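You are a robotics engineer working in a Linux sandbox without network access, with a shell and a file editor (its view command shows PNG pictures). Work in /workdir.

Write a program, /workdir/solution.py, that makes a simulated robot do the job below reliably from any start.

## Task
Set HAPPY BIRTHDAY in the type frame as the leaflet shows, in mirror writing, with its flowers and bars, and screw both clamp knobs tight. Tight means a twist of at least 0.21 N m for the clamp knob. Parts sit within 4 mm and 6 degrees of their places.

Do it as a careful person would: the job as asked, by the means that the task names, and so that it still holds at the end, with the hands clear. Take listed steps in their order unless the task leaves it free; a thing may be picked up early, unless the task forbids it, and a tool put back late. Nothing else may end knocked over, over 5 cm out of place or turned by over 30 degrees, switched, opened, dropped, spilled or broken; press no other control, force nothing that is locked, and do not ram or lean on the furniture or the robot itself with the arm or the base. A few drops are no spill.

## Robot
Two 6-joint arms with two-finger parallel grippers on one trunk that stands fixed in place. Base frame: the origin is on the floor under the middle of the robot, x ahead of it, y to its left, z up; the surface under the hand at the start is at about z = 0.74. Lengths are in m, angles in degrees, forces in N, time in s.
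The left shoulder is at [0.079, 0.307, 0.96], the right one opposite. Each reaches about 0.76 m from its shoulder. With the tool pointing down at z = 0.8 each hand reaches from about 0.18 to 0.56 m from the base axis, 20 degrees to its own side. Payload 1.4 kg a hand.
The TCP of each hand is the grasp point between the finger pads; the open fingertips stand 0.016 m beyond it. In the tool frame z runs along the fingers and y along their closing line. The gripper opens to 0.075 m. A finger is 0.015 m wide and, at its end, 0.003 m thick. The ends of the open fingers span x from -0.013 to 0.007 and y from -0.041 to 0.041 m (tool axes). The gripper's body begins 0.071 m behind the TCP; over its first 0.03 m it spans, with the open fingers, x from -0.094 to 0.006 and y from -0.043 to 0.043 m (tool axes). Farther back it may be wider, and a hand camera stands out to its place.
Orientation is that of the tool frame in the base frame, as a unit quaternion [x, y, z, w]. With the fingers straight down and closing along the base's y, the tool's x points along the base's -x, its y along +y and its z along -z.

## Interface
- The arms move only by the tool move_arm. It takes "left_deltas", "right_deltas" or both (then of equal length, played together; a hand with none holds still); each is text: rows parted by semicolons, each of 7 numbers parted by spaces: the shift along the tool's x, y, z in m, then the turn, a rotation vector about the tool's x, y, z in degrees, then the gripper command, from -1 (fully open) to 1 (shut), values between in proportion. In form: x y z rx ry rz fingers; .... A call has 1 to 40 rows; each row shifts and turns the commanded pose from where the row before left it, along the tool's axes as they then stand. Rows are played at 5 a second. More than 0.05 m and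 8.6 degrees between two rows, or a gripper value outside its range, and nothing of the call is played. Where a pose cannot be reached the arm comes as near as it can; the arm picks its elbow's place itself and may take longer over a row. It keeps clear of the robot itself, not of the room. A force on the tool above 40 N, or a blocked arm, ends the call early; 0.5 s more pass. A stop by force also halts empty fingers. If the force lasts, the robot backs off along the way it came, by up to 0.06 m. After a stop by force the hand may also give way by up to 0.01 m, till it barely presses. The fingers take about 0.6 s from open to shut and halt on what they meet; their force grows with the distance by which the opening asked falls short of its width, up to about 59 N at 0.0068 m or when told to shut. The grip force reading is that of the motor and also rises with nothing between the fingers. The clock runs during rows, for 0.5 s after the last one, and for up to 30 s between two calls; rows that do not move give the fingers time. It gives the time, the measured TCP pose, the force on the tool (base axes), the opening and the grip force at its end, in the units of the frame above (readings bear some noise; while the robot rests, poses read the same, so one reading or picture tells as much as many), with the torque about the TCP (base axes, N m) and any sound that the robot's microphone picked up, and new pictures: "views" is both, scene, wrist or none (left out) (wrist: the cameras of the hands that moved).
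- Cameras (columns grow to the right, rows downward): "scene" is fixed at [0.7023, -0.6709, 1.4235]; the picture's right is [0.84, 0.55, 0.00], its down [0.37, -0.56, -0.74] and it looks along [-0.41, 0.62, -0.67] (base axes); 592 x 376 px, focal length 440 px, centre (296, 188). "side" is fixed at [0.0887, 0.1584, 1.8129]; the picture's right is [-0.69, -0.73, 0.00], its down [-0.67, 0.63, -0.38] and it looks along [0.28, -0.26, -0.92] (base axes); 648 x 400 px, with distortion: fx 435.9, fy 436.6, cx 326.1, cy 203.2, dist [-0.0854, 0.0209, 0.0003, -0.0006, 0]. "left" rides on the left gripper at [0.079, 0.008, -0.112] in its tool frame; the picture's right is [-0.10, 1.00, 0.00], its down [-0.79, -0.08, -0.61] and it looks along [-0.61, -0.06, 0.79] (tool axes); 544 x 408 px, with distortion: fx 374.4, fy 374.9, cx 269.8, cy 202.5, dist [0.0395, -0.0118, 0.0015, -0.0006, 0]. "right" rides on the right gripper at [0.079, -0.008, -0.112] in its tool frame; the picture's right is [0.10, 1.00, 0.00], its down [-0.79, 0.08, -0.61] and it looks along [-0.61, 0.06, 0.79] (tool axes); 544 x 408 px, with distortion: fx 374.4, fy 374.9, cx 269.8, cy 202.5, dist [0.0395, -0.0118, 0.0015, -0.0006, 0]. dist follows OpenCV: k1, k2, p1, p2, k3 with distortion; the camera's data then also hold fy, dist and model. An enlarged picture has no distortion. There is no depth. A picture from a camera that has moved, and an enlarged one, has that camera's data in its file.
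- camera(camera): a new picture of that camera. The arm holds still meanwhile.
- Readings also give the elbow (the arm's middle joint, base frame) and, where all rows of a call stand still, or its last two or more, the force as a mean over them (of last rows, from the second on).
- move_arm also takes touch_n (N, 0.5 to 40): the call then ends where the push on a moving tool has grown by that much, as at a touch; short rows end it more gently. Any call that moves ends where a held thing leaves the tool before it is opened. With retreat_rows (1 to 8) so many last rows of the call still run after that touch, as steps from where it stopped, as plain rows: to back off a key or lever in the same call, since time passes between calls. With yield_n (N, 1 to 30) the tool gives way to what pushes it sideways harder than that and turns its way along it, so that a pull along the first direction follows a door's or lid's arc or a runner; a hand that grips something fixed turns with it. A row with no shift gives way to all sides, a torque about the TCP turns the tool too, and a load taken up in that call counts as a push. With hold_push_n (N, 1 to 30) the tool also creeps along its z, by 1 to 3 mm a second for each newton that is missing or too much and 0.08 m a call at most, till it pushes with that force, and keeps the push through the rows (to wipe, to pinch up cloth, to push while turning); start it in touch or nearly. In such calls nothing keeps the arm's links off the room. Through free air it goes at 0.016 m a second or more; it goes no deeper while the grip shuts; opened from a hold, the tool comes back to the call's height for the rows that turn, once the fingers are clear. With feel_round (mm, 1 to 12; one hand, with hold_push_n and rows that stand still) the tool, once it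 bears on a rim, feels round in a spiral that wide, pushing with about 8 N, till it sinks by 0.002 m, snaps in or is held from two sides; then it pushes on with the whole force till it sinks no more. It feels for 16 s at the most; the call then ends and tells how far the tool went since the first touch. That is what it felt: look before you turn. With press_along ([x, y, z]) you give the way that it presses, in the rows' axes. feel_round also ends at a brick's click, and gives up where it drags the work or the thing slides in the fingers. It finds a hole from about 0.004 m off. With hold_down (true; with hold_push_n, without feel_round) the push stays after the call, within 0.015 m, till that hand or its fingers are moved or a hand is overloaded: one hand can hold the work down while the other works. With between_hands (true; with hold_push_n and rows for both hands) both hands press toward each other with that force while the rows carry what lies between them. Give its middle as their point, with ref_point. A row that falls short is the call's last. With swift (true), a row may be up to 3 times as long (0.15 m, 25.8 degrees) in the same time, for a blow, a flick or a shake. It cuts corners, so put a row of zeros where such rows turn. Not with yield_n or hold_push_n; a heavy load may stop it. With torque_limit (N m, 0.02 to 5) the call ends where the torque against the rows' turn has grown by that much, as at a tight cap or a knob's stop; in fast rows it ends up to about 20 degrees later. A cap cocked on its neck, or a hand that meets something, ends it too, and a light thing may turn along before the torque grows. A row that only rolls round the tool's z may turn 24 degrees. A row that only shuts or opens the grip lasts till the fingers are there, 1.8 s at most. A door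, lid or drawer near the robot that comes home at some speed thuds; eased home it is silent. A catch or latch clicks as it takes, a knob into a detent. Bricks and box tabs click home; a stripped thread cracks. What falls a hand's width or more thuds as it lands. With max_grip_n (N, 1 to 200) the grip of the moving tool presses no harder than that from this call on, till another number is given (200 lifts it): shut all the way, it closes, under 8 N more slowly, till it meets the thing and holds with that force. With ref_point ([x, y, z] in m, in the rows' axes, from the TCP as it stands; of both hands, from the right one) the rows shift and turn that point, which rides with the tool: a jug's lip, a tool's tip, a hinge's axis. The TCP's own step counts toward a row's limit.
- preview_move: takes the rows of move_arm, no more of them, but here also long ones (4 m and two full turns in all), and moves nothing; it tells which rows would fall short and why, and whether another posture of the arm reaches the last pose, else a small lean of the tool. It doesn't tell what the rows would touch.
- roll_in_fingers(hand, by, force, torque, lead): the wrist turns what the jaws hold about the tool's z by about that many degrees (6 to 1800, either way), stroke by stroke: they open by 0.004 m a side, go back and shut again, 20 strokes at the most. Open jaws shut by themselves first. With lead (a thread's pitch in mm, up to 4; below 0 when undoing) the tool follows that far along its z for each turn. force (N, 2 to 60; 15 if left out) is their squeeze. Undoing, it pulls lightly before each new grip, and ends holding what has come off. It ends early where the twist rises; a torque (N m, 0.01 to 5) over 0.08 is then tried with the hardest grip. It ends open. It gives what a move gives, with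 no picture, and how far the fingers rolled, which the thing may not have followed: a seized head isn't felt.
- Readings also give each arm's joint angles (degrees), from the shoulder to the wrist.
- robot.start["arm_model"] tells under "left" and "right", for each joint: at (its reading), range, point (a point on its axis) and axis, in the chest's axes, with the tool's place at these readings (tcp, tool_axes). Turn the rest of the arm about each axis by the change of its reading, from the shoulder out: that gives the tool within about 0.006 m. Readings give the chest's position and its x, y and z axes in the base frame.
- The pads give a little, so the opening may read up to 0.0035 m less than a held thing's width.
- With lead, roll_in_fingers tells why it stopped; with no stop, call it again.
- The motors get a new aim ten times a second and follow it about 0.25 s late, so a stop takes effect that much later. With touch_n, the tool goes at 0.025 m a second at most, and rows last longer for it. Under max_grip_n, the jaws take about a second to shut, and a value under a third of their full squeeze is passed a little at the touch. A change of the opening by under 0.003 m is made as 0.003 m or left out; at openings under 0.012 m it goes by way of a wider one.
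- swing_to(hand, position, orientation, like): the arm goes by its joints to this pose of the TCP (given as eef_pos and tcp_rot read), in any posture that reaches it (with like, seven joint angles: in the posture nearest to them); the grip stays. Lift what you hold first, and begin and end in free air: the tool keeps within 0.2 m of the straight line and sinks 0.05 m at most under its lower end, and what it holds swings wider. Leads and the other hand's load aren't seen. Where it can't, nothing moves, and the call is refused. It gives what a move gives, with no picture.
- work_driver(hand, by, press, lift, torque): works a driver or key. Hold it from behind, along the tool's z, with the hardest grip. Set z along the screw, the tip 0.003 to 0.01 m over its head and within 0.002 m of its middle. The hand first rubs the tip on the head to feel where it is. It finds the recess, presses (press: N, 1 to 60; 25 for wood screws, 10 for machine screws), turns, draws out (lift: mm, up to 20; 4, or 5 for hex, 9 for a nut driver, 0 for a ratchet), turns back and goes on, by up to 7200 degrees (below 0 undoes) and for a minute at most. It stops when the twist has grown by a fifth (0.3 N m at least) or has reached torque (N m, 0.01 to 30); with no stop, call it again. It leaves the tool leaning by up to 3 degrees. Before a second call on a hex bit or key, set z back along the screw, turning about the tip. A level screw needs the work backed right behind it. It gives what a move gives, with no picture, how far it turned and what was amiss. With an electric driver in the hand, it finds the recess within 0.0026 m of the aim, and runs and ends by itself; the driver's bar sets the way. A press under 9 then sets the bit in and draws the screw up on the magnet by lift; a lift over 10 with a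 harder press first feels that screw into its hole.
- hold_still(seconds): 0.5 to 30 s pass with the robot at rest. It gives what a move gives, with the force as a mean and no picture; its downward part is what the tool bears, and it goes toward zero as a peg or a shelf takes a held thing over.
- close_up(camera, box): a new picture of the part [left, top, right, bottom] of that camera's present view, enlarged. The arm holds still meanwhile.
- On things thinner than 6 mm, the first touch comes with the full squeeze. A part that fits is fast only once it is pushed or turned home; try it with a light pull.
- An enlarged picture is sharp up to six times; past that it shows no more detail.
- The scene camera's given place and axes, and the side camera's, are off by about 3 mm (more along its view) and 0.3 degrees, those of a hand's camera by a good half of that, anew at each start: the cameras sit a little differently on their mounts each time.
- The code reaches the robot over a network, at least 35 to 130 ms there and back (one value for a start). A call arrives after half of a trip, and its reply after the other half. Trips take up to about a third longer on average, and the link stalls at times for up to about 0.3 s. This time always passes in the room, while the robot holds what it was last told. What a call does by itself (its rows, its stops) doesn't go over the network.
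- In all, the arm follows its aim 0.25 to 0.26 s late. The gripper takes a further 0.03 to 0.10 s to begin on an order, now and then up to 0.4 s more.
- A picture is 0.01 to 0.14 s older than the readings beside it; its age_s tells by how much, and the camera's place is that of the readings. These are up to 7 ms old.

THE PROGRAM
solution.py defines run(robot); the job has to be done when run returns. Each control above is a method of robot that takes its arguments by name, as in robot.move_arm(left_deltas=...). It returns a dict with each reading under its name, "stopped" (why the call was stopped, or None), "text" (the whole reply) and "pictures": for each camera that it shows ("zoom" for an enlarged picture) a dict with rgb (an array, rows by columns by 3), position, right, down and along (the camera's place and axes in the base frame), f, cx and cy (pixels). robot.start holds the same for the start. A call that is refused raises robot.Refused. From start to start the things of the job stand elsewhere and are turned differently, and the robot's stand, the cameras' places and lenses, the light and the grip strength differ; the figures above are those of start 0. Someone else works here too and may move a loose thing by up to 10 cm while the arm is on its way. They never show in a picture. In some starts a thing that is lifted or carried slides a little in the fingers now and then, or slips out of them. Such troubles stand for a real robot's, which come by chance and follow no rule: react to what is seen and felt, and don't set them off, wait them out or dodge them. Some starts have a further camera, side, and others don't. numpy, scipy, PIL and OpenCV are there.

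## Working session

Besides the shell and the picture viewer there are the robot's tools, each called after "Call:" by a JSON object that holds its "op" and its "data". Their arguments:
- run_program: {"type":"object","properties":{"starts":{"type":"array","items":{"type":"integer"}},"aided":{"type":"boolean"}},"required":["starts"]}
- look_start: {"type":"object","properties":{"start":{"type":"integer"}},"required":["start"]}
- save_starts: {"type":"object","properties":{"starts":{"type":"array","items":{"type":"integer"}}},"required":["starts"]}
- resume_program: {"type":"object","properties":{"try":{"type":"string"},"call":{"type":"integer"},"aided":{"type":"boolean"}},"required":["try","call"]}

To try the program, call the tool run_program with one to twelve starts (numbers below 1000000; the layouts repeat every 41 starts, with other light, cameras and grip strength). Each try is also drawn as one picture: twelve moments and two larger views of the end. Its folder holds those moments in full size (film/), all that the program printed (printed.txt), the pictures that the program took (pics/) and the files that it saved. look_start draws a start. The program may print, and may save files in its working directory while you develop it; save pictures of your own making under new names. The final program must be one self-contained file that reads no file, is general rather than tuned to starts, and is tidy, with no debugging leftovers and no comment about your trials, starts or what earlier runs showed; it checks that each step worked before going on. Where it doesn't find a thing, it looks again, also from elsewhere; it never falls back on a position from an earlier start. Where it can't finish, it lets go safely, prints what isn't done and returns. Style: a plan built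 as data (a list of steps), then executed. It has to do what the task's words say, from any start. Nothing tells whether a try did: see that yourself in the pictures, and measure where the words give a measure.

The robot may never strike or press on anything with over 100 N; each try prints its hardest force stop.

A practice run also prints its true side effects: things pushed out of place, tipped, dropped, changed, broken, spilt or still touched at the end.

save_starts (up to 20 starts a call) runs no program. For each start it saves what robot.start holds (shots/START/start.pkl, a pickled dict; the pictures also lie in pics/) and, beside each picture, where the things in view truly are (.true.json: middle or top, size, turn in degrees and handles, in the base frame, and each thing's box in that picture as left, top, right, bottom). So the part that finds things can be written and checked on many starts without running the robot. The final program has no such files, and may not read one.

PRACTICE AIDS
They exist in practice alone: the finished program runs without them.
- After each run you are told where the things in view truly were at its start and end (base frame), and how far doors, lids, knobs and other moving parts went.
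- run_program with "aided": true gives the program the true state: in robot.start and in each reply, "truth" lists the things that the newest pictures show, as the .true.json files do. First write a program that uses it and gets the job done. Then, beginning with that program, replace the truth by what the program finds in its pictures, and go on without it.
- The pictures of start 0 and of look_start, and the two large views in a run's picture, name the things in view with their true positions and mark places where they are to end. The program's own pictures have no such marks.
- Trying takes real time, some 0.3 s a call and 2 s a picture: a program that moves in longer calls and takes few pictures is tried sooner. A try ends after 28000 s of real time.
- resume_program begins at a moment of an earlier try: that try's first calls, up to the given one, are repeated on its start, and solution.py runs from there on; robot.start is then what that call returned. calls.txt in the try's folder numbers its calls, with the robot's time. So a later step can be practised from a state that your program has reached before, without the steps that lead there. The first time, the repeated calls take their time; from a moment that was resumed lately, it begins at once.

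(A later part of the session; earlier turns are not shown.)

```bash
cd /workdir; cat src/f_plan.py
```

```text
# ---------------------------------------------------------------- choosing a grip and a way in

TIP = np.array([0.001, 0, FINGERTIP])
FINGER_BODY = Solids.around(FINGER[:8], FINGER[4:])
RELAY_COST, SWITCH_COST, TURN_COST = 7, 1, 25


@dataclass
class Grip:
    """The tool's pose in a thing's own axes, and the thing's width between the fingers.

    A rough grip may turn the thing against the pads, and only serves to take it to a better place on the table.
    """
    T: np.ndarray
    width: float
    cost: float
    rough: bool = False


@dataclass
class Seat:
    """Where a thing goes, in the frame's axes: poses in free air, poses in touch, and how it lies when let go.

    The fingers open by release each, and then shove it that far toward the far rail.
    """
    clear: list
    touch: list
    home: np.ndarray
    release: float
    axis: np.ndarray = None
    shove: float = 0.0
    stud: bool = False


@dataclass
class Stroke:
    """The shut fingers of a hand, turned as T, go from start to end; that moves a thing by way."""
    cost: float
    hand: str = None
    T: np.ndarray = None
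    start: np.ndarray = None
    end: np.ndarray = None
    way: np.ndarray = None


@dataclass
class Move:
    """A thing at T is taken to a seat, or, with none, to wherever its grasp then allows."""
    cost: float
    thing: Thing
    T: np.ndarray
    hand: str
    grip: Grip
    seat: Seat
    opening: float = None


def gripping_faces(kind):
    """For each way to close on an upright thing: the turn, the width, places along it (mm) and the fingertips' height."""
    if kind == 'knob':
        return [(yaw * DEG, 2 * KNOB_RADIUS, [0], KNOB_HEAD + 2 * MM) for yaw in range(0, 180, 15)]
    if kind == 'clamp':
        return [(0, HANDLE[1], [0], CLAMP[2] + 6 * MM), (np.pi / 2, HANDLE[0], [0], CLAMP[2] + 5 * MM)]
    if kind == 'bar':
        return [(0, BAR[1], [0, -20, 20, -40, 40], 7 * MM)]
    return [(0, DEPTH, [0, -2, -4], WOOD - 9.5 * MM), (np.pi / 2, WIDTH[kind], [0], WOOD - 11 * MM)]


def exact_grips(kind):
    slide = 20 if kind == 'bar' else 3
    return [Grip(downward([x * MM, 0, z], yaw + back, lean * DEG) @ shift(-TIP), width, ((lean - 12) / 25) ** 2 + (x / slide) ** 2 / 2)
            for yaw, width, places, z in gripping_faces(kind) for x, back, lean in itertools.product(places, (0, np.pi), range(-10, 45, 10))]


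def pinch_lines(kind):
    """The ways across a thing that is not round, however it lies: the line, the width and its middle."""
    middle = SHAPES[kind].middle
    if kind == 'clamp':
        return ([(axis, HANDLE @ axis, (CLAMP[2] + HANDLE[2] / 2) * Z) for axis in (X, Y)]
                + [(axis, CLAMP @ axis, [x, 0, CLAMP[2] / 2]) for axis in (Y, Z) for x in (-0.025, 0.025)])
    if kind == 'bar':
        return [(axis, BAR @ axis, middle + x * X) for axis in (Y, Z) for x in (0, -0.035, 0.035)]
    return [(X, WIDTH[kind], middle), (Y, DEPTH, middle), (Z, RELIEF, middle)]


def squared(grasp, kind, width):
    """A rough grasp once the pads have turned the thing flat against them; the opening tells which faces they hold."""
    line = grasp[1, :3]
    level = unit(line * [1, 1, 0])
    options = [(level, width)] if kind == 'knob' else [(axis * np.copysign(1, axis @ line), across) for axis, across, _ in pinch_lines(kind)]
    if kind in WIDTH:
        options.append((level, np.hypot(WIDTH[kind], DEPTH) - 2 * MM))
    axis, _ = min(options, key=lambda option: abs(option[1] - width - MM) / (8 * MM) - option[0] @ line)
    spin = np.cross(grasp[:3, :3] @ axis, Y)
    return turn(unit(spin + 1e-12) * np.arccos(min(1, axis @ line)), TIP) @ grasp


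def rough_grips(kind):
    faces = [(*face, 0) for face in gripping_faces(kind)]
    skews, tilts = [0] if kind == 'knob' else [0, -8, 8, -16, 16], [0, -12, 12]
    if kind in WIDTH:
        faces = [(yaw, width, [0, 6 - (WIDTH[kind] + DEPTH - width) / 2 / MM], z, 0) for yaw, width, _, z, _ in faces]
        faces += [(s * np.arctan2(WIDTH[kind], DEPTH), np.hypot(WIDTH[kind], DEPTH), [0], WOOD - 9 * MM, 2) for s in (-1, 1)]
        faces += [(0, DEPTH, [0], WOOD - 4.5 * MM, 3)]
    elif kind != 'knob':
        width = (BAR if kind == 'bar' else CLAMP)[1]
        faces += [(0, width, [-66, -52, 52, 66] + [-32, 32] * (kind == 'clamp'), 8 * MM, 0)]
        skews, tilts = [0, -4, 4], [0, -10, 10, -20, 20, -28, 28]
    options = []
    for yaw, width, places, z, cost in faces:
        for x, back, skewed, tilt, lean in itertools.product(places, (0, 180), skews, tilts, [*range(-35, 45, 7), 46, 50]):
            T = (flat(0, 0, yaw + back * DEG, z + max(0, abs(tilt) - 12) * 0.15 * MM) @ flat(x * MM, 0, skewed * DEG, 0)
                 @ turn(tilt * DEG * X) @ downward(np.zeros(3), 0, lean * DEG))
            awry = (skewed / 12) ** 2 + (tilt / 9) ** 2 + abs(x) / 4 if kind in WIDTH else (skewed / 3) ** 2 + (tilt / 12) ** 2 + abs(x) / 30
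            options.append(Grip(T @ shift(-TIP), width + 0.2 * MM * (abs(skewed) + abs(tilt)), cost + awry + (lean / 40) ** 2, True))
    return options


def any_grips(thing):
    """Grips for a thing that lies anyhow, in groups that differ only in how deep the fingers reach."""
    R, groups = thing.T[:3, :3], []
    if thing.kind == 'knob':
        level = np.arctan2(R[2, 1], R[2, 0]) + np.pi / 2
        lines = [(rot((level + a * DEG) * Z)[:, 0], 2 * KNOB_RADIUS, (KNOB_HEAD + KNOB_TOP) / 2 * Z) for a in range(0, 180, 45)]
    else:
        lines = pinch_lines(thing.kind)
    for (axis, width, centre), sign, lean in itertools.product(lines, (1, -1), (-36, -28, -15, 0, 15, 30, 40, 46, 52)):
        if abs(R[2] @ axis) < 0.72:
            down = unit(axis * (R[2] @ axis) - R[2])
            T = pose(np.c_[np.cross(sign * axis, down), sign * axis, down], centre) @ turn(-lean * DEG * Y)
            groups.append([Grip(T @ shift(depth * MM * Z - TIP), width, cost + (lean / 50) ** 2, True)
                           for depth, cost in ((4, 0), (1, 1), (-2.5, 4), (-6, 9))])
    return groups


GRIPS = {kind: exact_grips(kind) for kind in STOCK}


def block_seat(x, y, gap, height, shove):
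    """A block goes in tipped back, so that the far finger clears the bar, and slides up to its right neighbour."""
    home = flat(x - 1.5 * MM, y, -np.pi / 2, BED)
    tipped = turn(-20 * DEG * Y, home[:3, 3] - DEPTH / 2 * X) @ home
    clear, touch = [(0, gap, 24 * MM), (0, gap, height)], [(0, -3 * MM, height), (0, -2.5 * MM, -MM)]
    return Seat(*[[shift(p) @ tipped for p in points] for points in (clear, touch)], shift(1.5 * MM * X) @ home, 7 * MM, X, shove)


def bar_seat(x, gap, shove):
    """A bar goes in right end first, slides up to the side rail and is levelled."""
    home = flat(x - gap, 0, np.pi / 2, BED)
    corner = home[:3, 3] - [BAR[1] / 2, INSIDE[1] - 1 * MM, 0]
    clear, touch = [(0, 5, 24, 5), (0, 5, 3, 5)], [(0, -4, 2, 5), (0, -3.5, -1, 0)]
    return Seat(*[[shift(np.array(p[:3]) * MM) @ turn(p[3] * DEG * X, corner) @ turn(-15 * DEG * Y, corner) @ home for p in points]
                  for points in (clear, touch)], shift(gap * bool(shove) * X) @ home, 3.5 * MM, X, shove)


def clamp_seat(x):
    """The clamp bar is slid up level to the type, above the studs' posts, then goes down like a spacing bar."""
    home = flat(x, 0, np.pi / 2, BED)
    corner = home[:3, 3] - [0, INSIDE[1] - 1 * MM, 0]
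    back = (STUDS[0, 0] + 2.3 * MM - x + CLAMP[1] / 2) / 2 / MM
    clear = [(back, 5, 30, 0), (back, 5, 17, 0)]
    touch = [(3.5, 5, 16, 0), (2, 5, -0.5, 4.8), (1.5, -5, 0, 4.8), (1.5, -4.5, -2, 0)]
    return Seat(*[[shift(np.array(p[:3]) * MM) @ turn(p[3] * DEG * X, corner) @ home for p in points] for points in (clear, touch)],
                home, 3 * MM)


def knob_seat(stud, yaw=0.0):
    """A knob is brought over its stud and pressed lightly onto it."""
    top = flat(*stud, yaw, STUD_TOP)
    return Seat([shift(z * MM * Z) @ top for z in (10, 3)], [shift(-8 * MM * Z) @ top], shift(-3 * MM * Z) @ top, 6 * MM, stud=True)


def table_seat(home, held=None):
    """A place on the table; the thing may be let go tilted, as held, to drop back on its face."""
    held = home if held is None else held
    return Seat([shift(10 * MM * Z) @ held], [shift(-1.5 * MM * Z) @ held], home, 6 * MM)


class Planner:
    def __init__(self, world):
        self.world = world

    def awkwardness(self, points):
        """How far these points lie outside the part of the table where the hands work well."""
        hemmed = np.maximum(0, 0.075 - self.world.easel.gap(points * [1, 1, 0] + (TABLE + 0.07) * Z))
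        return np.maximum(0, remoteness(points) - 0.55) + np.maximum(0, 0.28 - points[:, 0]) + hemmed

    def crowding(self, tools, openings, thing):
        """A cost for the hand's nearness to anything but this thing at these poses."""
        world, gap = self.world, 1.0
        centre = tools[-1][:3, 3]
        room = world.solids([thing], centre, 0.2)
        corners = np.vstack([apply(t.T, t.shape.corners) for t in world.things if t is not thing])
        corners = corners[np.linalg.norm(corners - centre, axis=1) < 0.08]
        for T, opening in itertools.product(tools, openings):
            points = apply(T, hand_points(opening))
            body = points[:len(HAND_POINTS)]
            local = apply(inv(T), corners)
            local[:, 1] = abs(local[:, 1]) - opening / 2
            gap = min(gap, room.gap(points).min(), points[:, 2].min() - TABLE, body[:, 2].min() - TABLE - 0.008,
                      room.gap(body).min() - 0.005, FINGER_BODY.gap(local).min(initial=1))
        return np.inf if gap < -2 * MM else (max(0, 3.5 * MM - gap) / (1.5 * MM)) ** 2

    def taking(self, T, grip, thing):
        """The cost of the hand's way down to a thing at T, and how wide it opens for that."""
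        tools = [raised(T @ grip.T, z) for z in (0.02, 0.01, 0)]
        options, shut = [], self.crowding(tools[2:], [grip.width], thing)
        for spare, cost in ((0.018, 0), (0.011, 2), (0.007, 6)):
            if not options or min(options)[0] > cost:
                options.append((max(shut, self.crowding(tools, [grip.width + spare], thing)) + cost, grip.width + spare))
        return min(options)

    def putting(self, seat, grip, thing):
        frame = self.world.frame.T
        last = seat.touch[-1]
        rest = pose(last[:3, :3], last[:3, 3] + (seat.home[:3, 3] - last[:3, 3]) * [0, 1, 0] + MM * Z)
        return max(self.crowding([frame @ T @ grip.T for T in seat.clear], [grip.width], thing),
                   self.crowding([frame @ rest @ grip.T], [grip.width, grip.width + 2 * seat.release], thing))

    def reach(self, hand, poses, options):
        """Strain of the arm for each of the thing's poses (first axes) and grips (last axis), there and above."""
        tools = poses[..., None, :, :] @ np.array([grip.T for grip in options])
        return np.maximum(self.world.strain(hand, tools), self.world.strain(hand, raised(tools, 0.03)))

    def swivel(self, hand, stud, tool):
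        """The longest clockwise turn, from one heading to another, of a knob on this stud with the tool so placed on it."""
        yaws = np.arange(360, -360, -4) * DEG
        poses = self.world.frame.T @ np.array([flat(*stud, yaw, POST_TOP + 8 * MM) for yaw in yaws])
        costs = self.reach(hand, poses, [Grip(tool, 0, 0)])[:, 0]
        run = max((list(run) for free, run in itertools.groupby(range(len(yaws)), lambda k: costs[k] < 4) if free), key=len, default=[0])
        return yaws[run[0]], yaws[run[-1]]

    def final_grips(self, hand, thing, seat):
        """The cost of each grip for bringing the thing into its seat with this hand."""
        options, frame = GRIPS[thing.kind], self.world.frame.T
        if seat.stud:
            leans = {round(grip.T[2, 0], 3): grip.T for grip in options}
            sweeps = {lean: -np.diff(self.swivel(hand, seat.home[:2, 3], T))[0] for lean, T in leans.items()}
            return np.array([20 / sweep + 4 * abs(grip.T[2, 0]) if (sweep := sweeps[round(grip.T[2, 0], 3)]) > 1 else np.inf for grip in options])
        costs = 2 * self.reach(hand, frame @ np.array(seat.clear + seat.touch), options).max(0)
        for k, grip in enumerate(options):
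            if seat.axis is not None and abs((seat.home @ grip.T)[:3, 1] @ seat.axis) < 0.9:
                costs[k] = np.inf
            if np.isfinite(costs[k]):
                costs[k] += grip.cost + self.putting(seat, grip, thing)
        return costs

    def seat_cost(self, kind, seat):
        return min(self.final_grips(hand, Thing(kind, None), seat).min() for hand in SIDE)

    def free_spots(self, thing):
        """Poses on the table, among the other things, with room around them."""
        world = self.world
        area = ConvexHull([t.T[:2, 3] for t in world.things] + world.found_at).equations
        spots = grid(np.arange(0.2, 0.7, 0.025), np.arange(-0.5, 0.55, 0.025), [TABLE])
        spots = spots[(spots[:, :2] @ area[:, :2].T + area[:, 2]).max(1) < -0.005]
        room = world.solids([thing])
        gaps = room.gap(spots + 4 * MM * Z)
        poses = np.array([flat(x, y, yaw) for (x, y, _), yaw in
                          itertools.product(spots[gaps >= min(0.036, np.percentile(gaps, 90))], np.arange(0, 360, 30) * DEG)])
        if thing.shape.radius > 0.05:
            gaps = np.array([room.gap(apply(T, np.linspace([-0.085, 0, 0.004], [0.085, 0, 0.004], 9))).min() for T in poses])
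            poses = poses[gaps >= min(0.024, np.percentile(gaps, 98))]
        return poses

    def relays(self, thing, T, hand, options, spots, onward):
        """Moves of a thing at T to one of these spots, from each of which it costs onward to go on."""
        costs = self.reach(hand, T, options) + [grip.cost for grip in options]
        moves = []
        for k in np.flatnonzero(np.isfinite(costs)):
            totals = costs[k] + onward + self.reach(hand, spots, [options[k]])[:, 0] + 4 * np.linalg.norm(spots[:, :3, 3] - T[:3, 3], axis=1)
            moves += [Move(RELAY_COST + totals[i], thing, T, hand, options[k], table_seat(self.world.in_frame(spots[i])))
                      for i in np.argsort(totals)[:12:4] if np.isfinite(totals[i])]
        return moves

    def plan(self, things, seat, busy):
        """The best next move for one of these things: into the seat, or to a place on the table that suits it better."""
        kind = things[0].kind
        final = {hand: self.final_grips(hand, things[0], seat) + SWITCH_COST * (hand != busy) for hand in SIDE}
        options, moves = GRIPS[kind], []
        starts = [(thing, thing.T @ turn(yaw * Z)) for thing in things for yaw in (0, np.pi)[:1 + (kind in TWO_WAYS)]]
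        for (thing, T), hand in itertools.product(starts, SIDE):
            costs = self.reach(hand, T, options) + final[hand]
            moves += [Move(cost, thing, T, hand, grip, seat) for cost, grip in zip(costs, options) if np.isfinite(cost)]
        best, least = self.cheapest(moves, seat), min(costs.min() for costs in final.values())
        if best is None or best.cost > RELAY_COST + least:
            spots = self.free_spots(things[0])
            onward = np.min([(self.reach(hand, spots, options) + final[hand]).min(1) for hand in SIDE], 0)
            moves = [move for (thing, T), hand in itertools.product(starts, SIDE) for move in self.relays(thing, T, hand, options, spots, onward)]
            best = self.cheapest(moves, seat, best)
        if best is None or best.cost > 3 * RELAY_COST + least:
            best = self.cheapest([move for thing in things for move in self.rough_moves(thing, 2.5 * RELAY_COST + least)], seat, best)
        return best

    def rough_moves(self, thing, onward=0.0):
        options, moves = rough_grips(thing.kind), []
        for hand in SIDE:
            costs = self.reach(hand, thing.T, options) + [grip.cost for grip in options]
            moves += [Move(costs[k] + onward, thing, thing.T, hand, options[k], None) for k in np.argsort(costs)[:200] if np.isfinite(costs[k])]
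        return moves

    def set_downs(self, thing, hand, grip, spots, here):
        """Seats on the table for a thing in this grip, with their costs: the nearer to upright it comes to lie, the cheaper."""
        seats, kind = [], thing.kind
        bother = 4 * np.linalg.norm(spots[:, :3, 3] - here, axis=1) + 200 * self.awkwardness(spots[:, :3, 3])
        for rank, R in attitudes(kind):
            tilts = [a * R @ grip.T[:3, 1] for a in (0, -12, 12, -22, 22)] + [a * X for a in (-38, 38) if kind == 'bar' and not rank]
            for tilt in tilts:
                held = lying(kind, rot(tilt * DEG) @ R)
                tool = held @ grip.T
                if tool[2, 2] < -0.55 and apply(tool, HAND_POINTS)[:, 2].min() > 0.01:
                    costs = self.reach(hand, spots @ held, [grip])[:, 0] + bother + TURN_COST * rank + tilt @ tilt / 11 ** 2
                    seats += [(costs[i], table_seat(self.world.in_frame(spots[i]) @ lying(kind, R), self.world.in_frame(spots[i]) @ held))
                              for i in np.argsort(costs)[:20:4] if np.isfinite(costs[i])]
        return seats

    def righting(self, thing):
        """The best move to bring a fallen thing to the table, upright or nearer to it."""
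        moves, spots = [], self.free_spots(thing)
        for group, hand in itertools.product(any_grips(thing), SIDE):
            costs = self.reach(hand, thing.T, group) + [grip.cost for grip in group]
            totals = [cost + self.taking(thing.T, grip, thing)[0] if np.isfinite(cost) else cost for cost, grip in zip(costs, group)]
            k = np.argmin(totals)
            if np.isfinite(totals[k]):
                moves += [Move(costs[k] + cost, thing, thing.T, hand, group[k], seat)
                          for cost, seat in self.set_downs(thing, hand, group[k], spots, thing.middle)]
        return self.cheapest(moves, None)

    def cheapest(self, moves, seat, best=None):
        """The best of these moves once the room for the hand is reckoned in."""
        for move in sorted(moves, key=lambda move: move.cost):
            if best is not None and move.cost > best.cost:
                break
            extra, move.opening = self.taking(move.T, move.grip, move.thing)
            extra += move.thing.distrust(move.T @ move.grip.T)
            relay = move.seat is not None and move.seat is not seat and np.isfinite(extra)
            move.cost += extra + (self.putting(move.seat, move.grip, move.thing) if relay else 0)
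            if move.cost < (best.cost if best else np.inf):
                best = move
        return best

    def takeable(self, thing):
        """The least cost of gripping a thing where it lies."""
        options = GRIPS[thing.kind]
        moves = [Move(cost, thing, thing.T, hand, grip, None) for hand in SIDE
                 for cost, grip in zip(self.reach(hand, thing.T, options), options) if np.isfinite(cost)]
        return getattr(self.cheapest(moves, None), 'cost', np.inf)

    def best_stroke(self, strokes, touched):
        """The best of these strokes once the room for the hand is reckoned in."""
        best = Stroke(np.inf)
        for stroke in sorted(strokes, key=lambda stroke: stroke.cost)[:400]:
            if stroke.cost < best.cost:
                stroke.cost += self.crowding([shift(stroke.start + z * Z) @ stroke.T for z in (0.015, 0)], [0], touched)
                if touched:
                    stroke.cost += touched.distrust(stroke.T)
                    stroke.cost += self.crowding([shift(p) @ stroke.T for p in ((stroke.start + stroke.end) / 2, stroke.end)], [0], touched)
                best = min(best, stroke, key=lambda stroke: stroke.cost)
        return best

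    def stroke_strain(self, hand, turns, *places):
        """The arm's greatest strain with each of these turns at these places."""
        tools = np.array([turns] * len(places))
        for stack, place in zip(tools, places):
            stack[:, :3, 3] += place
        return self.world.strain(hand, tools).max(0)

    def pushing(self, start, end):
        way = unit(end - start)
        turns = np.array([turn(-tilt * np.cross(Z, way)) @ downward(np.zeros(3), np.arctan2(way[1], way[0]) + yaw, lean) @ shift(-TIP)
                          for tilt, yaw, lean in grid([10, 20, 30, 40], [-90, 0, 90, 180], range(-10, 45, 10)) * DEG])
        return self.best_stroke([Stroke(cost + 3 * (1 + T[2, 2]), hand, T, start, end) for hand in SIDE
                                 for cost, T in zip(self.stroke_strain(hand, turns, start, end, start + 0.025 * Z), turns)], None)

    def free_ways(self, thing):
        """For each direction in which a thing can slide to a handier place: the way, and a cost that falls with the gain."""
        room, ways = self.world.solids([thing]), []
        rim = apply(thing.T, thing.shape.edges[:, :3]) * [1, 1, 0] + (TABLE + 3 * MM) * Z
        least = min(4 * MM, room.gap(rim).min() - MM)
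        for yaw in np.arange(0, 360, 10) * DEG:
            steps = np.arange(1, 7)[:, None] * 7 * MM * rot(yaw * Z)[:, 0]
            free = np.array(list(itertools.takewhile(lambda way: room.gap(rim + way).min() > least, steps))).reshape(-1, 3)
            gains = self.awkwardness(thing.middle[None]) - self.awkwardness(thing.middle + free)
            costs = [200 * max(0, 0.02 - room.gap(rim + way).min()) - 400 * gain for way, gain in zip(free, gains)]
            ways += [(way, cost) for way, cost, gain in zip(free, costs, gains) if cost == min(costs) and gain > 4 * MM]
        return ways

    def sweeping(self, thing):
        """The best stroke to sweep a thing to a handier place, hooking it or pushing it aside with the shut fingers."""
        fingers, strokes = hand_points(0)[len(HAND_POINTS):], []
        fingers, backs = fingers[fingers[:, 2] > -0.04], np.arange(0, 64, 2) * MM
        top, ways = apply(thing.T, thing.shape.corners)[:, 2].max(), self.free_ways(thing)
        for hand, depth in itertools.product(SIDE, np.array([6, 11, 16]) * MM):
            out = thing.middle - shoulder(hand)
            turns = np.array([downward(np.zeros(3), np.arctan2(out[1], out[0]) + yaw, lean) @ turn(roll * Z) for yaw, lean, roll in
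                              grid(range(-30, 31, 10), [20, 30, 40, 46, 50, 54, 57, 60, 63], [0, -45, 45, -75, 75, -90, 90]) * DEG])
            turns[:, :3, 3] = -turns[:, :3, :3] @ TIP + 9 * MM * unit(turns[:, :3, 2] * [1, 1, 0])
            through = np.r_[thing.middle[:2], max(top - depth, TABLE + 4 * MM)]
            turns[:, 2, 3] -= [apply(T, fingers)[:, 2].min() for T in turns]
            turns = turns[np.isfinite(self.stroke_strain(hand, turns, through))
                          & [apply(T, HAND_POINTS)[:, 2].min() + through[2] > TABLE + 7 * MM for T in turns]]
            for way, gain in ways if len(turns) else ():
                points = np.array([apply(T, fingers) for T in turns])[:, None] + (through - backs[:, None] * unit(way))[:, None]
                gaps = thing.solids.gap(points.reshape(-1, 3)).reshape(points.shape[:-1]).min(-1)
                touch, clear = [backs[(gaps > gap).argmax(1)] for gap in (0, 3.5 * MM)]
                starts, ends = through - clear[:, None] * unit(way), through - touch[:, None] * unit(way) + way
                costs = self.stroke_strain(hand, turns, starts, ends, starts + 0.03 * Z) + gain + ((clear - touch) / (7 * MM)) ** 2 + 0.015 / depth
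                strokes += [Stroke(costs[k], hand, turns[k], starts[k], ends[k], way) for k in np.flatnonzero(np.isfinite(costs) & (clear > touch))]
        return self.best_stroke(strokes, thing)
```

```bash
cd /workdir; sed -n 1,330p src/g_job.py
```

```text
# ---------------------------------------------------------------- the job

PITCH, KNOB_SEATED = 1.0 * MM, 21 * MM
HARD_MOVE = 10
# Readings of the twist (N m) hold up to 0.1 of the joints' friction, and tight is 0.21.
RUNNING_TWIST, TIGHT_TWIST, FULL_TWIST = 0.15, 0.32, 0.4


class Typesetter:
    def __init__(self, robot):
        self.robot, self.world = robot, World()
        self.arms = {hand: Arm(robot, self.world, hand) for hand in SIDE}
        self.planner, self.dice = Planner(self.world), np.random.default_rng(0)
        self.busy, self.parts, self.lost_at, self.fallen = 'left', {}, {}, []

    def take_turn(self, hand):
        """The arm of this hand, with the other one out of its way."""
        for other in self.arms.values():
            if other.hand != hand:
                other.park()
        self.busy = hand
        return self.arms[hand]

    # Looking.

    def look(self, arm):
        """Take a picture with the arm's camera and learn from it; return the things that it showed."""
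        view = arm.view = View(self.robot.camera(camera=arm.hand)['pictures'][arm.hand], arm.hand)
        self.world.aim(view)
        tool = arm.tool
        margin = grid([-.0015, .0015], [-.0015, .002], [-.0015, .0015])
        view.cover(apply(tool, prism(rectangle(0.096, 0.14, (-0.042, 0)), -0.09, -0.056)))
        for s in (-1, 1):
            view.cover(apply(tool, ((FINGER[:, None] + margin).reshape(-1, 3) + Y * arm.width / 2) * [1, s, 1]))
        if arm.held:
            view.balance(self.world.grey[arm.hand])
            self.check_grasp(arm, view)
            for hull in arm.held.shape.hulls:
                view.cover(apply(tool @ arm.grasp, (hull[:, None] + margin).reshape(-1, 3)))
        self.world.balance(view)
        view.things = self.world.observe(view)
        return view.things

    def check_grasp(self, arm, view):
        """See how the held thing lies between the fingers, and whether it has slid."""
        tool, thing = arm.tool, arm.held
        T = tool @ arm.first_grasp
        axes = carry(T[:3, 3] - apply(tool, TIP)) @ np.kron(np.eye(2), tool[:3, :3])
        pivot = 0.2 if thing.kind == 'knob' else 1
        stayed, slid = [fit_edges(view, thing.shape, T, axes @ np.diag((np.array(doubt) * spread(1, 1)) ** 2) @ axes.T, play, Solids([]))
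                        for doubt, play in (([0.8, 0.8, 0.6, 0.4, pivot, 0.4], 2 * MM), ([4, 1.2, 4, 0.8, 7 * pivot, 0.8], 9 * MM))]
        shares = [fit.share if fit is not None and fit.count >= 15 else 0 for fit in (stayed, slid)]
        self.log('  grasp', [fit and ((offset(arm.first_grasp, inv(tool) @ fit.T) / spread(1, 1)).round(1), round(float(fit.share), 2)) for fit in (stayed, slid)])
        if shares[1] > max(0.55, shares[0] + 0.12):
            arm.grasp = arm.first_grasp = inv(tool) @ slid.T
            arm.grasp_share = shares[1]
        elif shares[0] > max(0.5, arm.grasp_share - 0.05):
            arm.grasp, arm.grasp_share = inv(tool) @ stayed.T, max(shares[0], arm.grasp_share)

    def scan(self, points, weights, heights, earlier=()):
        """Look from wherever shows the most weight of these points, from another side than the earlier views; return the view."""
        world, best, centre = self.world, (0, None, None), weights @ points / weights.sum()
        for hand, arm in self.arms.items():
            n = 1500
            targets = points[self.dice.choice(len(points), n, p=weights / weights.sum())]
            yaws, leans, tilts = self.dice.uniform([-180, -25, -25], [180, 45, 25], (n, 3)).T * DEG
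            poses = np.array([downward(np.zeros(3), yaw, lean) @ turn(tilt * X) for yaw, lean, tilt in zip(yaws, leans, tilts)])
            sight = poses[:, :3, :3] @ [-0.45, 0, 0.893]
            eyes = targets + sight * (self.dice.uniform(*heights, n) / sight[:, 2])[:, None]
            poses[:, :3, 3] = eyes - poses[:, :3, :3] @ HAND_CAMERA[hand][:3, 3]
            costs = world.strain(hand, poses) + abs(world.angles_for(hand, poses) - world.angles(hand)).max(1) + 3 * (hand != self.busy)
            bulk, blind = arm.bulk()[::3], arm.blind_view()
            for k in np.flatnonzero(np.isfinite(costs))[:150]:
                body = apply(poses[k], bulk)
                if body[:, 2].min() > world.cruise + 0.005 and world.easel.gap(body).min() > 0.035 and (body[:, 1] * SIDE[hand]).min() > -0.25:
                    blind.T = poses[k] @ HAND_CAMERA[hand]
                    gain = weights @ (self.shown(blind, points) * np.minimum(blind.detail(points), 1 / heights[0] / 3)) / (1 + costs[k] / 12)
                    gain *= min([1] + [np.linalg.norm(unit(blind.eye - centre) - unit(view.eye - centre)) for view in earlier])
                    best = max(best, (gain, hand, poses[k]), key=lambda option: option[0])
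        if not best[0]:
            raise Trouble('there is no place left to look from')
        arm = self.take_turn(best[1])
        arm.rise()
        arm.opening = 0.0
        arm.travel(best[2])
        self.look(arm)
        return arm.view

    def shown(self, view, points):
        corners = points[:, None] + grid([-0.018, 0.018], [-0.018, 0.018], [0])
        return view.shows(corners).all(1) & (view.detail(points) > 0.7) & ~self.world.easel.hide(points, view.eye, 0.01)

    def overview(self):
        """The view from the fixed camera."""
        picture = self.robot.camera(camera='scene')['pictures']['scene']
        view = View(picture, 'scene')
        view.T = pose(np.array([picture[axis] for axis in ('right', 'down', 'along')]).T, picture['position'])
        self.world.balance(view)
        return view

    def search(self, found, near=None, most=30):
        """Scan the table till found() holds, first round the point near and where stray wood shows; return whether it holds."""
        world, centre, sightings = self.world, self.world.frame.T[:3, 3], []
        points = grid(*[np.arange(a, b, 0.025) for a, b in WORK_AREA.T], [TABLE + 0.015])
        points = points[(points[:, 0] > centre[0] - 0.22) & (remoteness(points) < 0.77) & (world.easel.gap(points) > 0.01)]
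        weights, interest = np.exp(-(np.linalg.norm(points - centre, axis=1) / 0.48) ** 4), np.full(len(points), 12.0)
        if near is not None:
            weights += 50 * np.exp(-((points - near)[:, :2] ** 2).sum(1) / 0.08 ** 2)
        for k in range(most):
            if found():
                break
            view = view if k else self.overview()
            sightings.append((view.eye, world.wood(view)))
            hinted = np.linalg.norm(points[:, None] - world.strays(sightings), axis=2).min(1, initial=1) < 0.03
            self.log('scan', dict(world.lacking()), hinted.sum())
            view = self.scan(points, weights + hinted * interest, (0.24, 0.34) if k < 15 and near is None else (0.2, 0.3))
            shown = self.shown(view, points)
            weights[shown] *= 0.15
            interest[shown & hinted] *= 0.5
        return found()

    def inspect(self, things):
        """Look at these things from close above; return the pose of each as it would be if it need not lie flat."""
        poses = dict.fromkeys(things)
        for _ in range(3):
            left = [thing for thing in things if poses[thing] is None]
            if left:
                points = np.vstack([apply(t.T, np.linspace(t.shape.corners.min(0), t.shape.corners.max(0), 5)[::4 if t.shape.radius < 0.05 else 1])
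                                    for t in left])
                view = self.scan(points, np.ones(len(points)), (0.17, 0.27))
                poses.update({thing: self.world.fit_freely(view, thing) for thing in left})
        return poses

    def locate(self, kind):
        """Find a thing that may lie anyhow by its colours, and view it from all sides; return its pose and whether it lies flat."""
        world, known, witnesses = self.world, list(self.world.things), []
        near = self.lost_at.get(kind, world.frame.T[:3, 3])
        points = grid(*[np.arange(a, b, 0.006) for a, b in WORK_AREA.T], TABLE + np.arange(9, 45, 7) * MM)
        points = points[world.easel.gap(points) > 0.01]
        signs, spots = np.zeros((0, len(points))), grid(*[np.arange(a + 0.04, b - 0.08, 0.025) for a, b in WORK_AREA.T], [TABLE + 0.015])
        weights, centre = np.exp(-np.linalg.norm((spots - near)[:, :2], axis=1) / 0.05), None
        for _ in range(24):
            if centre is None:
                view = self.scan(spots, weights, (0.2, 0.3))
                weights[self.shown(view, spots)] *= 0.1
            else:
                view = self.scan(centre + grid([-0.02, 0.02], [-0.02, 0.02], [0]) * (2 if kind in LONG else 0.5), np.ones(4),
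                                 (0.15, 0.25), [w.view for w in sharp])
            for thing in [t for t in world.things if t.kind == kind and t not in known]:
                world.remove(thing)
            witnesses.append(Witness(view, [t for t in world.things if t.sure], world.easel))
            signs = np.vstack([signs, witnesses[-1].signs(kind, points)])
            support = np.exp(np.nansum(np.log(signs + 0.03), 0) / (np.isfinite(signs).sum(0) + 1e-9)) * np.isfinite(signs).any(0)
            support *= (1 - 0.3 ** np.isfinite(signs).sum(0)) * (0.7 + 0.3 * np.exp(-np.linalg.norm(points - near, axis=1) / 0.15))
            k = next(k for k in np.argsort(-support) if witnesses[-1].room.gap(points[k:k + 1]) > 0)
            centre = points[k] if support[k] > 0.17 else None
            sharp = [w for w, sign in zip(witnesses, signs[:, k]) if sign > 0.1 and w.view.detail(points[k]) > 0.8]
            self.log('  locate', kind, points[k], round(support[k], 2), signs[:, k].round(2))
            if centre is not None and len(sharp) >= 4:
                self.lost_at[kind] = centre
                return find_pose(sharp, kind, centre, world.floor(centre))
        raise Trouble(f'no {kind} was found')

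    # Handling.

    def pick(self, arm, thing, grip, opening):
        """Close in on the thing, grip it and lift it."""
        self.lost_at[thing.kind] = thing.middle
        arm.rise()
        arm.opening = opening
        arm.travel(arm.above(thing.T @ grip.T))
        first_try, thing.failures = not thing.failures, (*thing.failures, (thing.T @ grip.T)[:3, :3])
        if thing not in self.look(arm) and (first_try or not thing.sure) and not grip.rough:
            thing.missed = 1
            raise Trouble(f'the {thing.kind} is not where it was')
        if not np.isfinite(self.planner.taking(thing.T, grip, thing)[0]):
            raise Trouble(f'something is in the way of the {thing.kind}')
        arm.glide(thing.T @ grip.T)
        seen = self.look(arm)
        self.log('  pick miss', thing in seen, (offset(thing.T @ grip.T, arm.tool) / spread(1, 1)).round(1))
        if arm.settle(thing.T @ grip.T, np.array([1.5, 1.5, 1.2, 2, 2, 2]) * spread(1, 1), TIP) > 4.5:
            raise Trouble(f'the hand does not get to the {thing.kind}')
        self.log('  pick set ', (offset(thing.T @ grip.T, arm.tool) / spread(1, 1)).round(1))
        grasp = inv(arm.tool) @ thing.T
        arm.fingers(0, max_grip_n=200)
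        self.log('  width', arm.width, grip.width, arm.reply[arm.hand + '_grip_force'])
        if not (6 * MM if grip.rough else grip.width - 2.8 * MM) < arm.width < grip.width + 2 * MM:
            arm.fingers(opening)
            thing.missed = 1
            raise Trouble(f'the fingers did not close on the {thing.kind}')
        self.world.remove(thing)
        thing.failures = ()
        grasp = shift(apply(grasp, grip.T[:3, 3]) * [1, 0, 1]) @ inv(grip.T)
        arm.take(thing, squared(grasp, thing.kind, arm.width) if grip.rough else grasp)
        arm.rise()
        self.look(arm)

    def lower(self, arm, seat, tolerance=np.array([1, 1.5, 1.5, 1, 2, 1.5])):
        """Bring the held thing into its seat."""
        world = self.world

        def tool_at(T):
            return world.frame.T @ T @ inv(arm.grasp)

        arm.travel(arm.above(tool_at(seat.clear[0])))
        self.look(arm)
        for T in seat.clear:
            if abs(offset(arm.tool, tool_at(T))[:3]).max() > 2 * MM:
                arm.glide(tool_at(T), pace=6 * MM)
                self.look(arm)
            self.log('  put miss', (offset(world.frame.T @ T, arm.tool @ arm.grasp) / spread(1, 1)).round(1))
            miss = arm.settle(tool_at(T), tolerance * spread(1, 1) * (1 if T is seat.clear[-1] else 1.6), arm.grasp[:3, 3])
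            self.log('  put set ', (offset(world.frame.T @ T, arm.tool @ arm.grasp) / spread(1, 1)).round(1))
            if miss > 3.5:
                raise Trouble(f'the {arm.held.kind} does not get to its place')
        arm.glide(*map(tool_at, seat.touch), pace=4 * MM, touching=True)
        self.log('  put down', (offset(world.frame.T @ seat.touch[-1], arm.tool @ arm.grasp) / spread(1, 1)).round(1))

    def put(self, arm, seat, rough=False):
        """Bring the held thing into its seat and let go; return whether it is seen to lie there."""
        world, thing = self.world, arm.held
        self.lower(arm, seat)
        if thing.placed and apply(world.in_frame(arm.tool @ arm.grasp), thing.shape.corners)[:, 2].min() > BED + 6.5 * MM:
            raise Trouble(f'the {thing.kind} does not go down into the frame')
        arm.fingers(arm.width + 2 * MM + 2 * seat.release)
        thing.T, thing.merit = world.frame.T @ seat.home, 1.0
        self.lost_at[thing.kind] = thing.middle
        world.add(thing, np.r_[2.5 * MM, 2.5 * MM, LYING_FLAT[2:5], (4 if rough else 1) * min(5 * DEG, 2 * MM / thing.shape.radius)])
        if seat.shove:
            arm.glide(shift(seat.shove * world.frame.T[:3, 0] + 1.5 * MM * (Y + Z)) @ arm.tool, pace=5 * MM, touching=True, rest=1)
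            arm.glide(shift(-4 * MM * world.frame.T[:3, 0]) @ arm.tool, rest=0, touching=True)
        if rough:
            arm.glide(arm.tool @ shift(-15 * MM * Z), rest=0, touching=True)
        arm.rise()
        seen = thing in self.look(arm)
        self.log('  lies', seen, (offset(world.frame.T @ seat.home, thing.T) / spread(1, 1)).round(1))
        return seen

    def lay_down(self, arm):
        """Lay the held thing on a free part of the table, as upright as the grasp allows; return whether it is seen to stand there."""
        planner, thing, grip = self.planner, arm.held, Grip(inv(arm.grasp), arm.width, 0)
        thing.placed = False
        seats = sorted(planner.set_downs(thing, arm.hand, grip, planner.free_spots(thing), arm.tool[:3, 3]), key=lambda s: s[0])
        if not seats:
            raise Trouble(f'there is no place to lay the {thing.kind} down')
        _, seat = min(seats[:25], key=lambda s: s[0] + planner.putting(s[1], grip, thing) + 3 * self.dice.random())
        self.log('lay down', thing.kind, round(_, 1), (self.world.frame.T @ seat.home)[:2, 3], seat.home[2, :3].round(2), seat.clear[0][2, :3].round(2))
        return self.put(arm, seat, True) and seat.home[2, 2] > 0.9

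    def stroke(self, stroke, moved, degrees):
        """Make a stroke that moves these things by their ways and may turn them so far; return the things seen afterwards."""
        arm, start = self.take_turn(stroke.hand), shift(stroke.start) @ stroke.T
        arm.rise()
        arm.opening = 0.0
        arm.travel(arm.above(start))
        self.look(arm)
        arm.glide(start)
        if arm.settle(start, spread(1.5, 3), TIP) > 4:
            raise Trouble('the fingers do not get to the start of their stroke')
        self.log('  stroke from', (offset(start, arm.tool) / spread(1, 1)).round(1))
        arm.glide(shift(stroke.end) @ stroke.T, pace=5 * MM, touching=True)
        self.log('  stroked', (offset(shift(stroke.end) @ stroke.T, arm.tool) / spread(1, 1)).round(1))
        arm.glide(shift(4 * MM * unit(stroke.start - stroke.end)) @ arm.tool, touching=True, rest=0)
        for thing, way in moved.items():
            thing.T = shift(way) @ thing.T
            self.world.loosen(thing, 2 + np.linalg.norm(way) / MM / 10, min(degrees, 3 * MM / thing.shape.radius / DEG))
        arm.rise()
        return self.look(arm)

    def push(self, start, end, moved):
        """Push with shut fingertips from one point of the frame to another."""
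        stroke = self.planner.pushing(*apply(self.world.frame.T, np.array([start, end])))
        self.log('push', stroke.cost, stroke.hand)
        if stroke.hand is None:
            raise Trouble('there is no room to push')
        self.stroke(stroke, moved, 4)

    def bring_in(self, thing, move):
        """Make this move with a thing that lies badly for the hands, or sweep it nearer if there is none or it is too hard."""
        stroke = self.planner.sweeping(thing) if move is None or move.cost > HARD_MOVE else Stroke(np.inf)
        self.log('bring in', thing.kind, thing.T[:2, 3], move and (round(move.cost, 1), move.hand, (move.T @ move.grip.T)[:3, 2], round(move.grip.cost, 1)),
                 stroke.hand and (round(stroke.cost, 1), stroke.hand, stroke.start, stroke.way, stroke.T[:3, 2], stroke.T[:3, 0]))
        if stroke.hand and (move is None or stroke.cost < move.cost - HARD_MOVE + 5):
            self.lost_at[thing.kind] = thing.middle + stroke.way
            thing.failures += (stroke.T[:3, :3],)
            thing.missed = thing not in self.stroke(stroke, {thing: stroke.way}, 15)
            thing.failures = thing.failures[:-1]
        elif move:
            self.make(move, True)
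        else:
            raise Trouble(f'the {thing.kind} is out of reach')

    def take_for(self, kind, seat):
        """Get a thing of this kind into a hand that can bring it into the seat; return that arm."""
        world = self.world
        for _ in range(10):
            if not self.search(lambda: world.loose(kind), self.lost_at.get(kind), 16):
                self.rescue(kind)
                continue
            move = self.planner.plan(world.loose(kind), seat, self.busy)
            if move is None or move.seat is None:
                thing = move.thing if move else world.loose(kind)[0]
                self.bring_in(thing, self.planner.cheapest(self.planner.rough_moves(thing), None))
                continue
            self.log('move', kind, move.hand, 'cost %.1f' % move.cost, 'direct' if move.seat is seat else 'relay', move.T[:2, 3], move.grip.T[:3, 3] / MM, move.grip.T[:3, 2], move.opening)
            arm = self.make(move, move.seat is not seat)
            if arm.held:
                return arm
        raise Trouble(f'the {kind} could not be taken')

    def make(self, move, relay):
        arm, move.thing.T = self.take_turn(move.hand), move.T
        self.pick(arm, move.thing, move.grip, move.opening)
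        if relay:
            move.thing.missed = not (self.lay_down(arm) if move.grip.rough else self.put(arm, move.seat))
        return arm

    def rescue(self, kind):
        """Find a fallen thing and turn it over, grip by grip, till it stands upright on the table."""
        world, failures = self.world, (np.eye(3),)
        for _ in range(8):
            T, lies_flat = self.locate(kind)
            self.log('located', kind, lies_flat, apply(T, SHAPES[kind].middle), T[2, :3].round(2), round(heading(T) / DEG), find_pose.note)
            if lies_flat and world.floor(T[:3, 3]) == TABLE and (abs(T[2, 2]) if kind == 'bar' else T[2, 2]) > 0.9:
                return
            doubt = spread(1.5, 2 * MM / SHAPES[kind].radius / DEG) * ([1, 1, 0.3, 0.3, 0.3, 1] if lies_flat else 1)
            thing = world.add(Thing(kind, T, 1.0, failures=failures), doubt)
            try:
                move = self.planner.righting(thing)
                self.log('righting', move and (round(move.cost, 1), move.hand, move.grip.cost, (T @ move.grip.T)[:3, 2].round(2), move.seat.home[2, :3].round(2), move.seat.clear[0][2, :3].round(2)))
```

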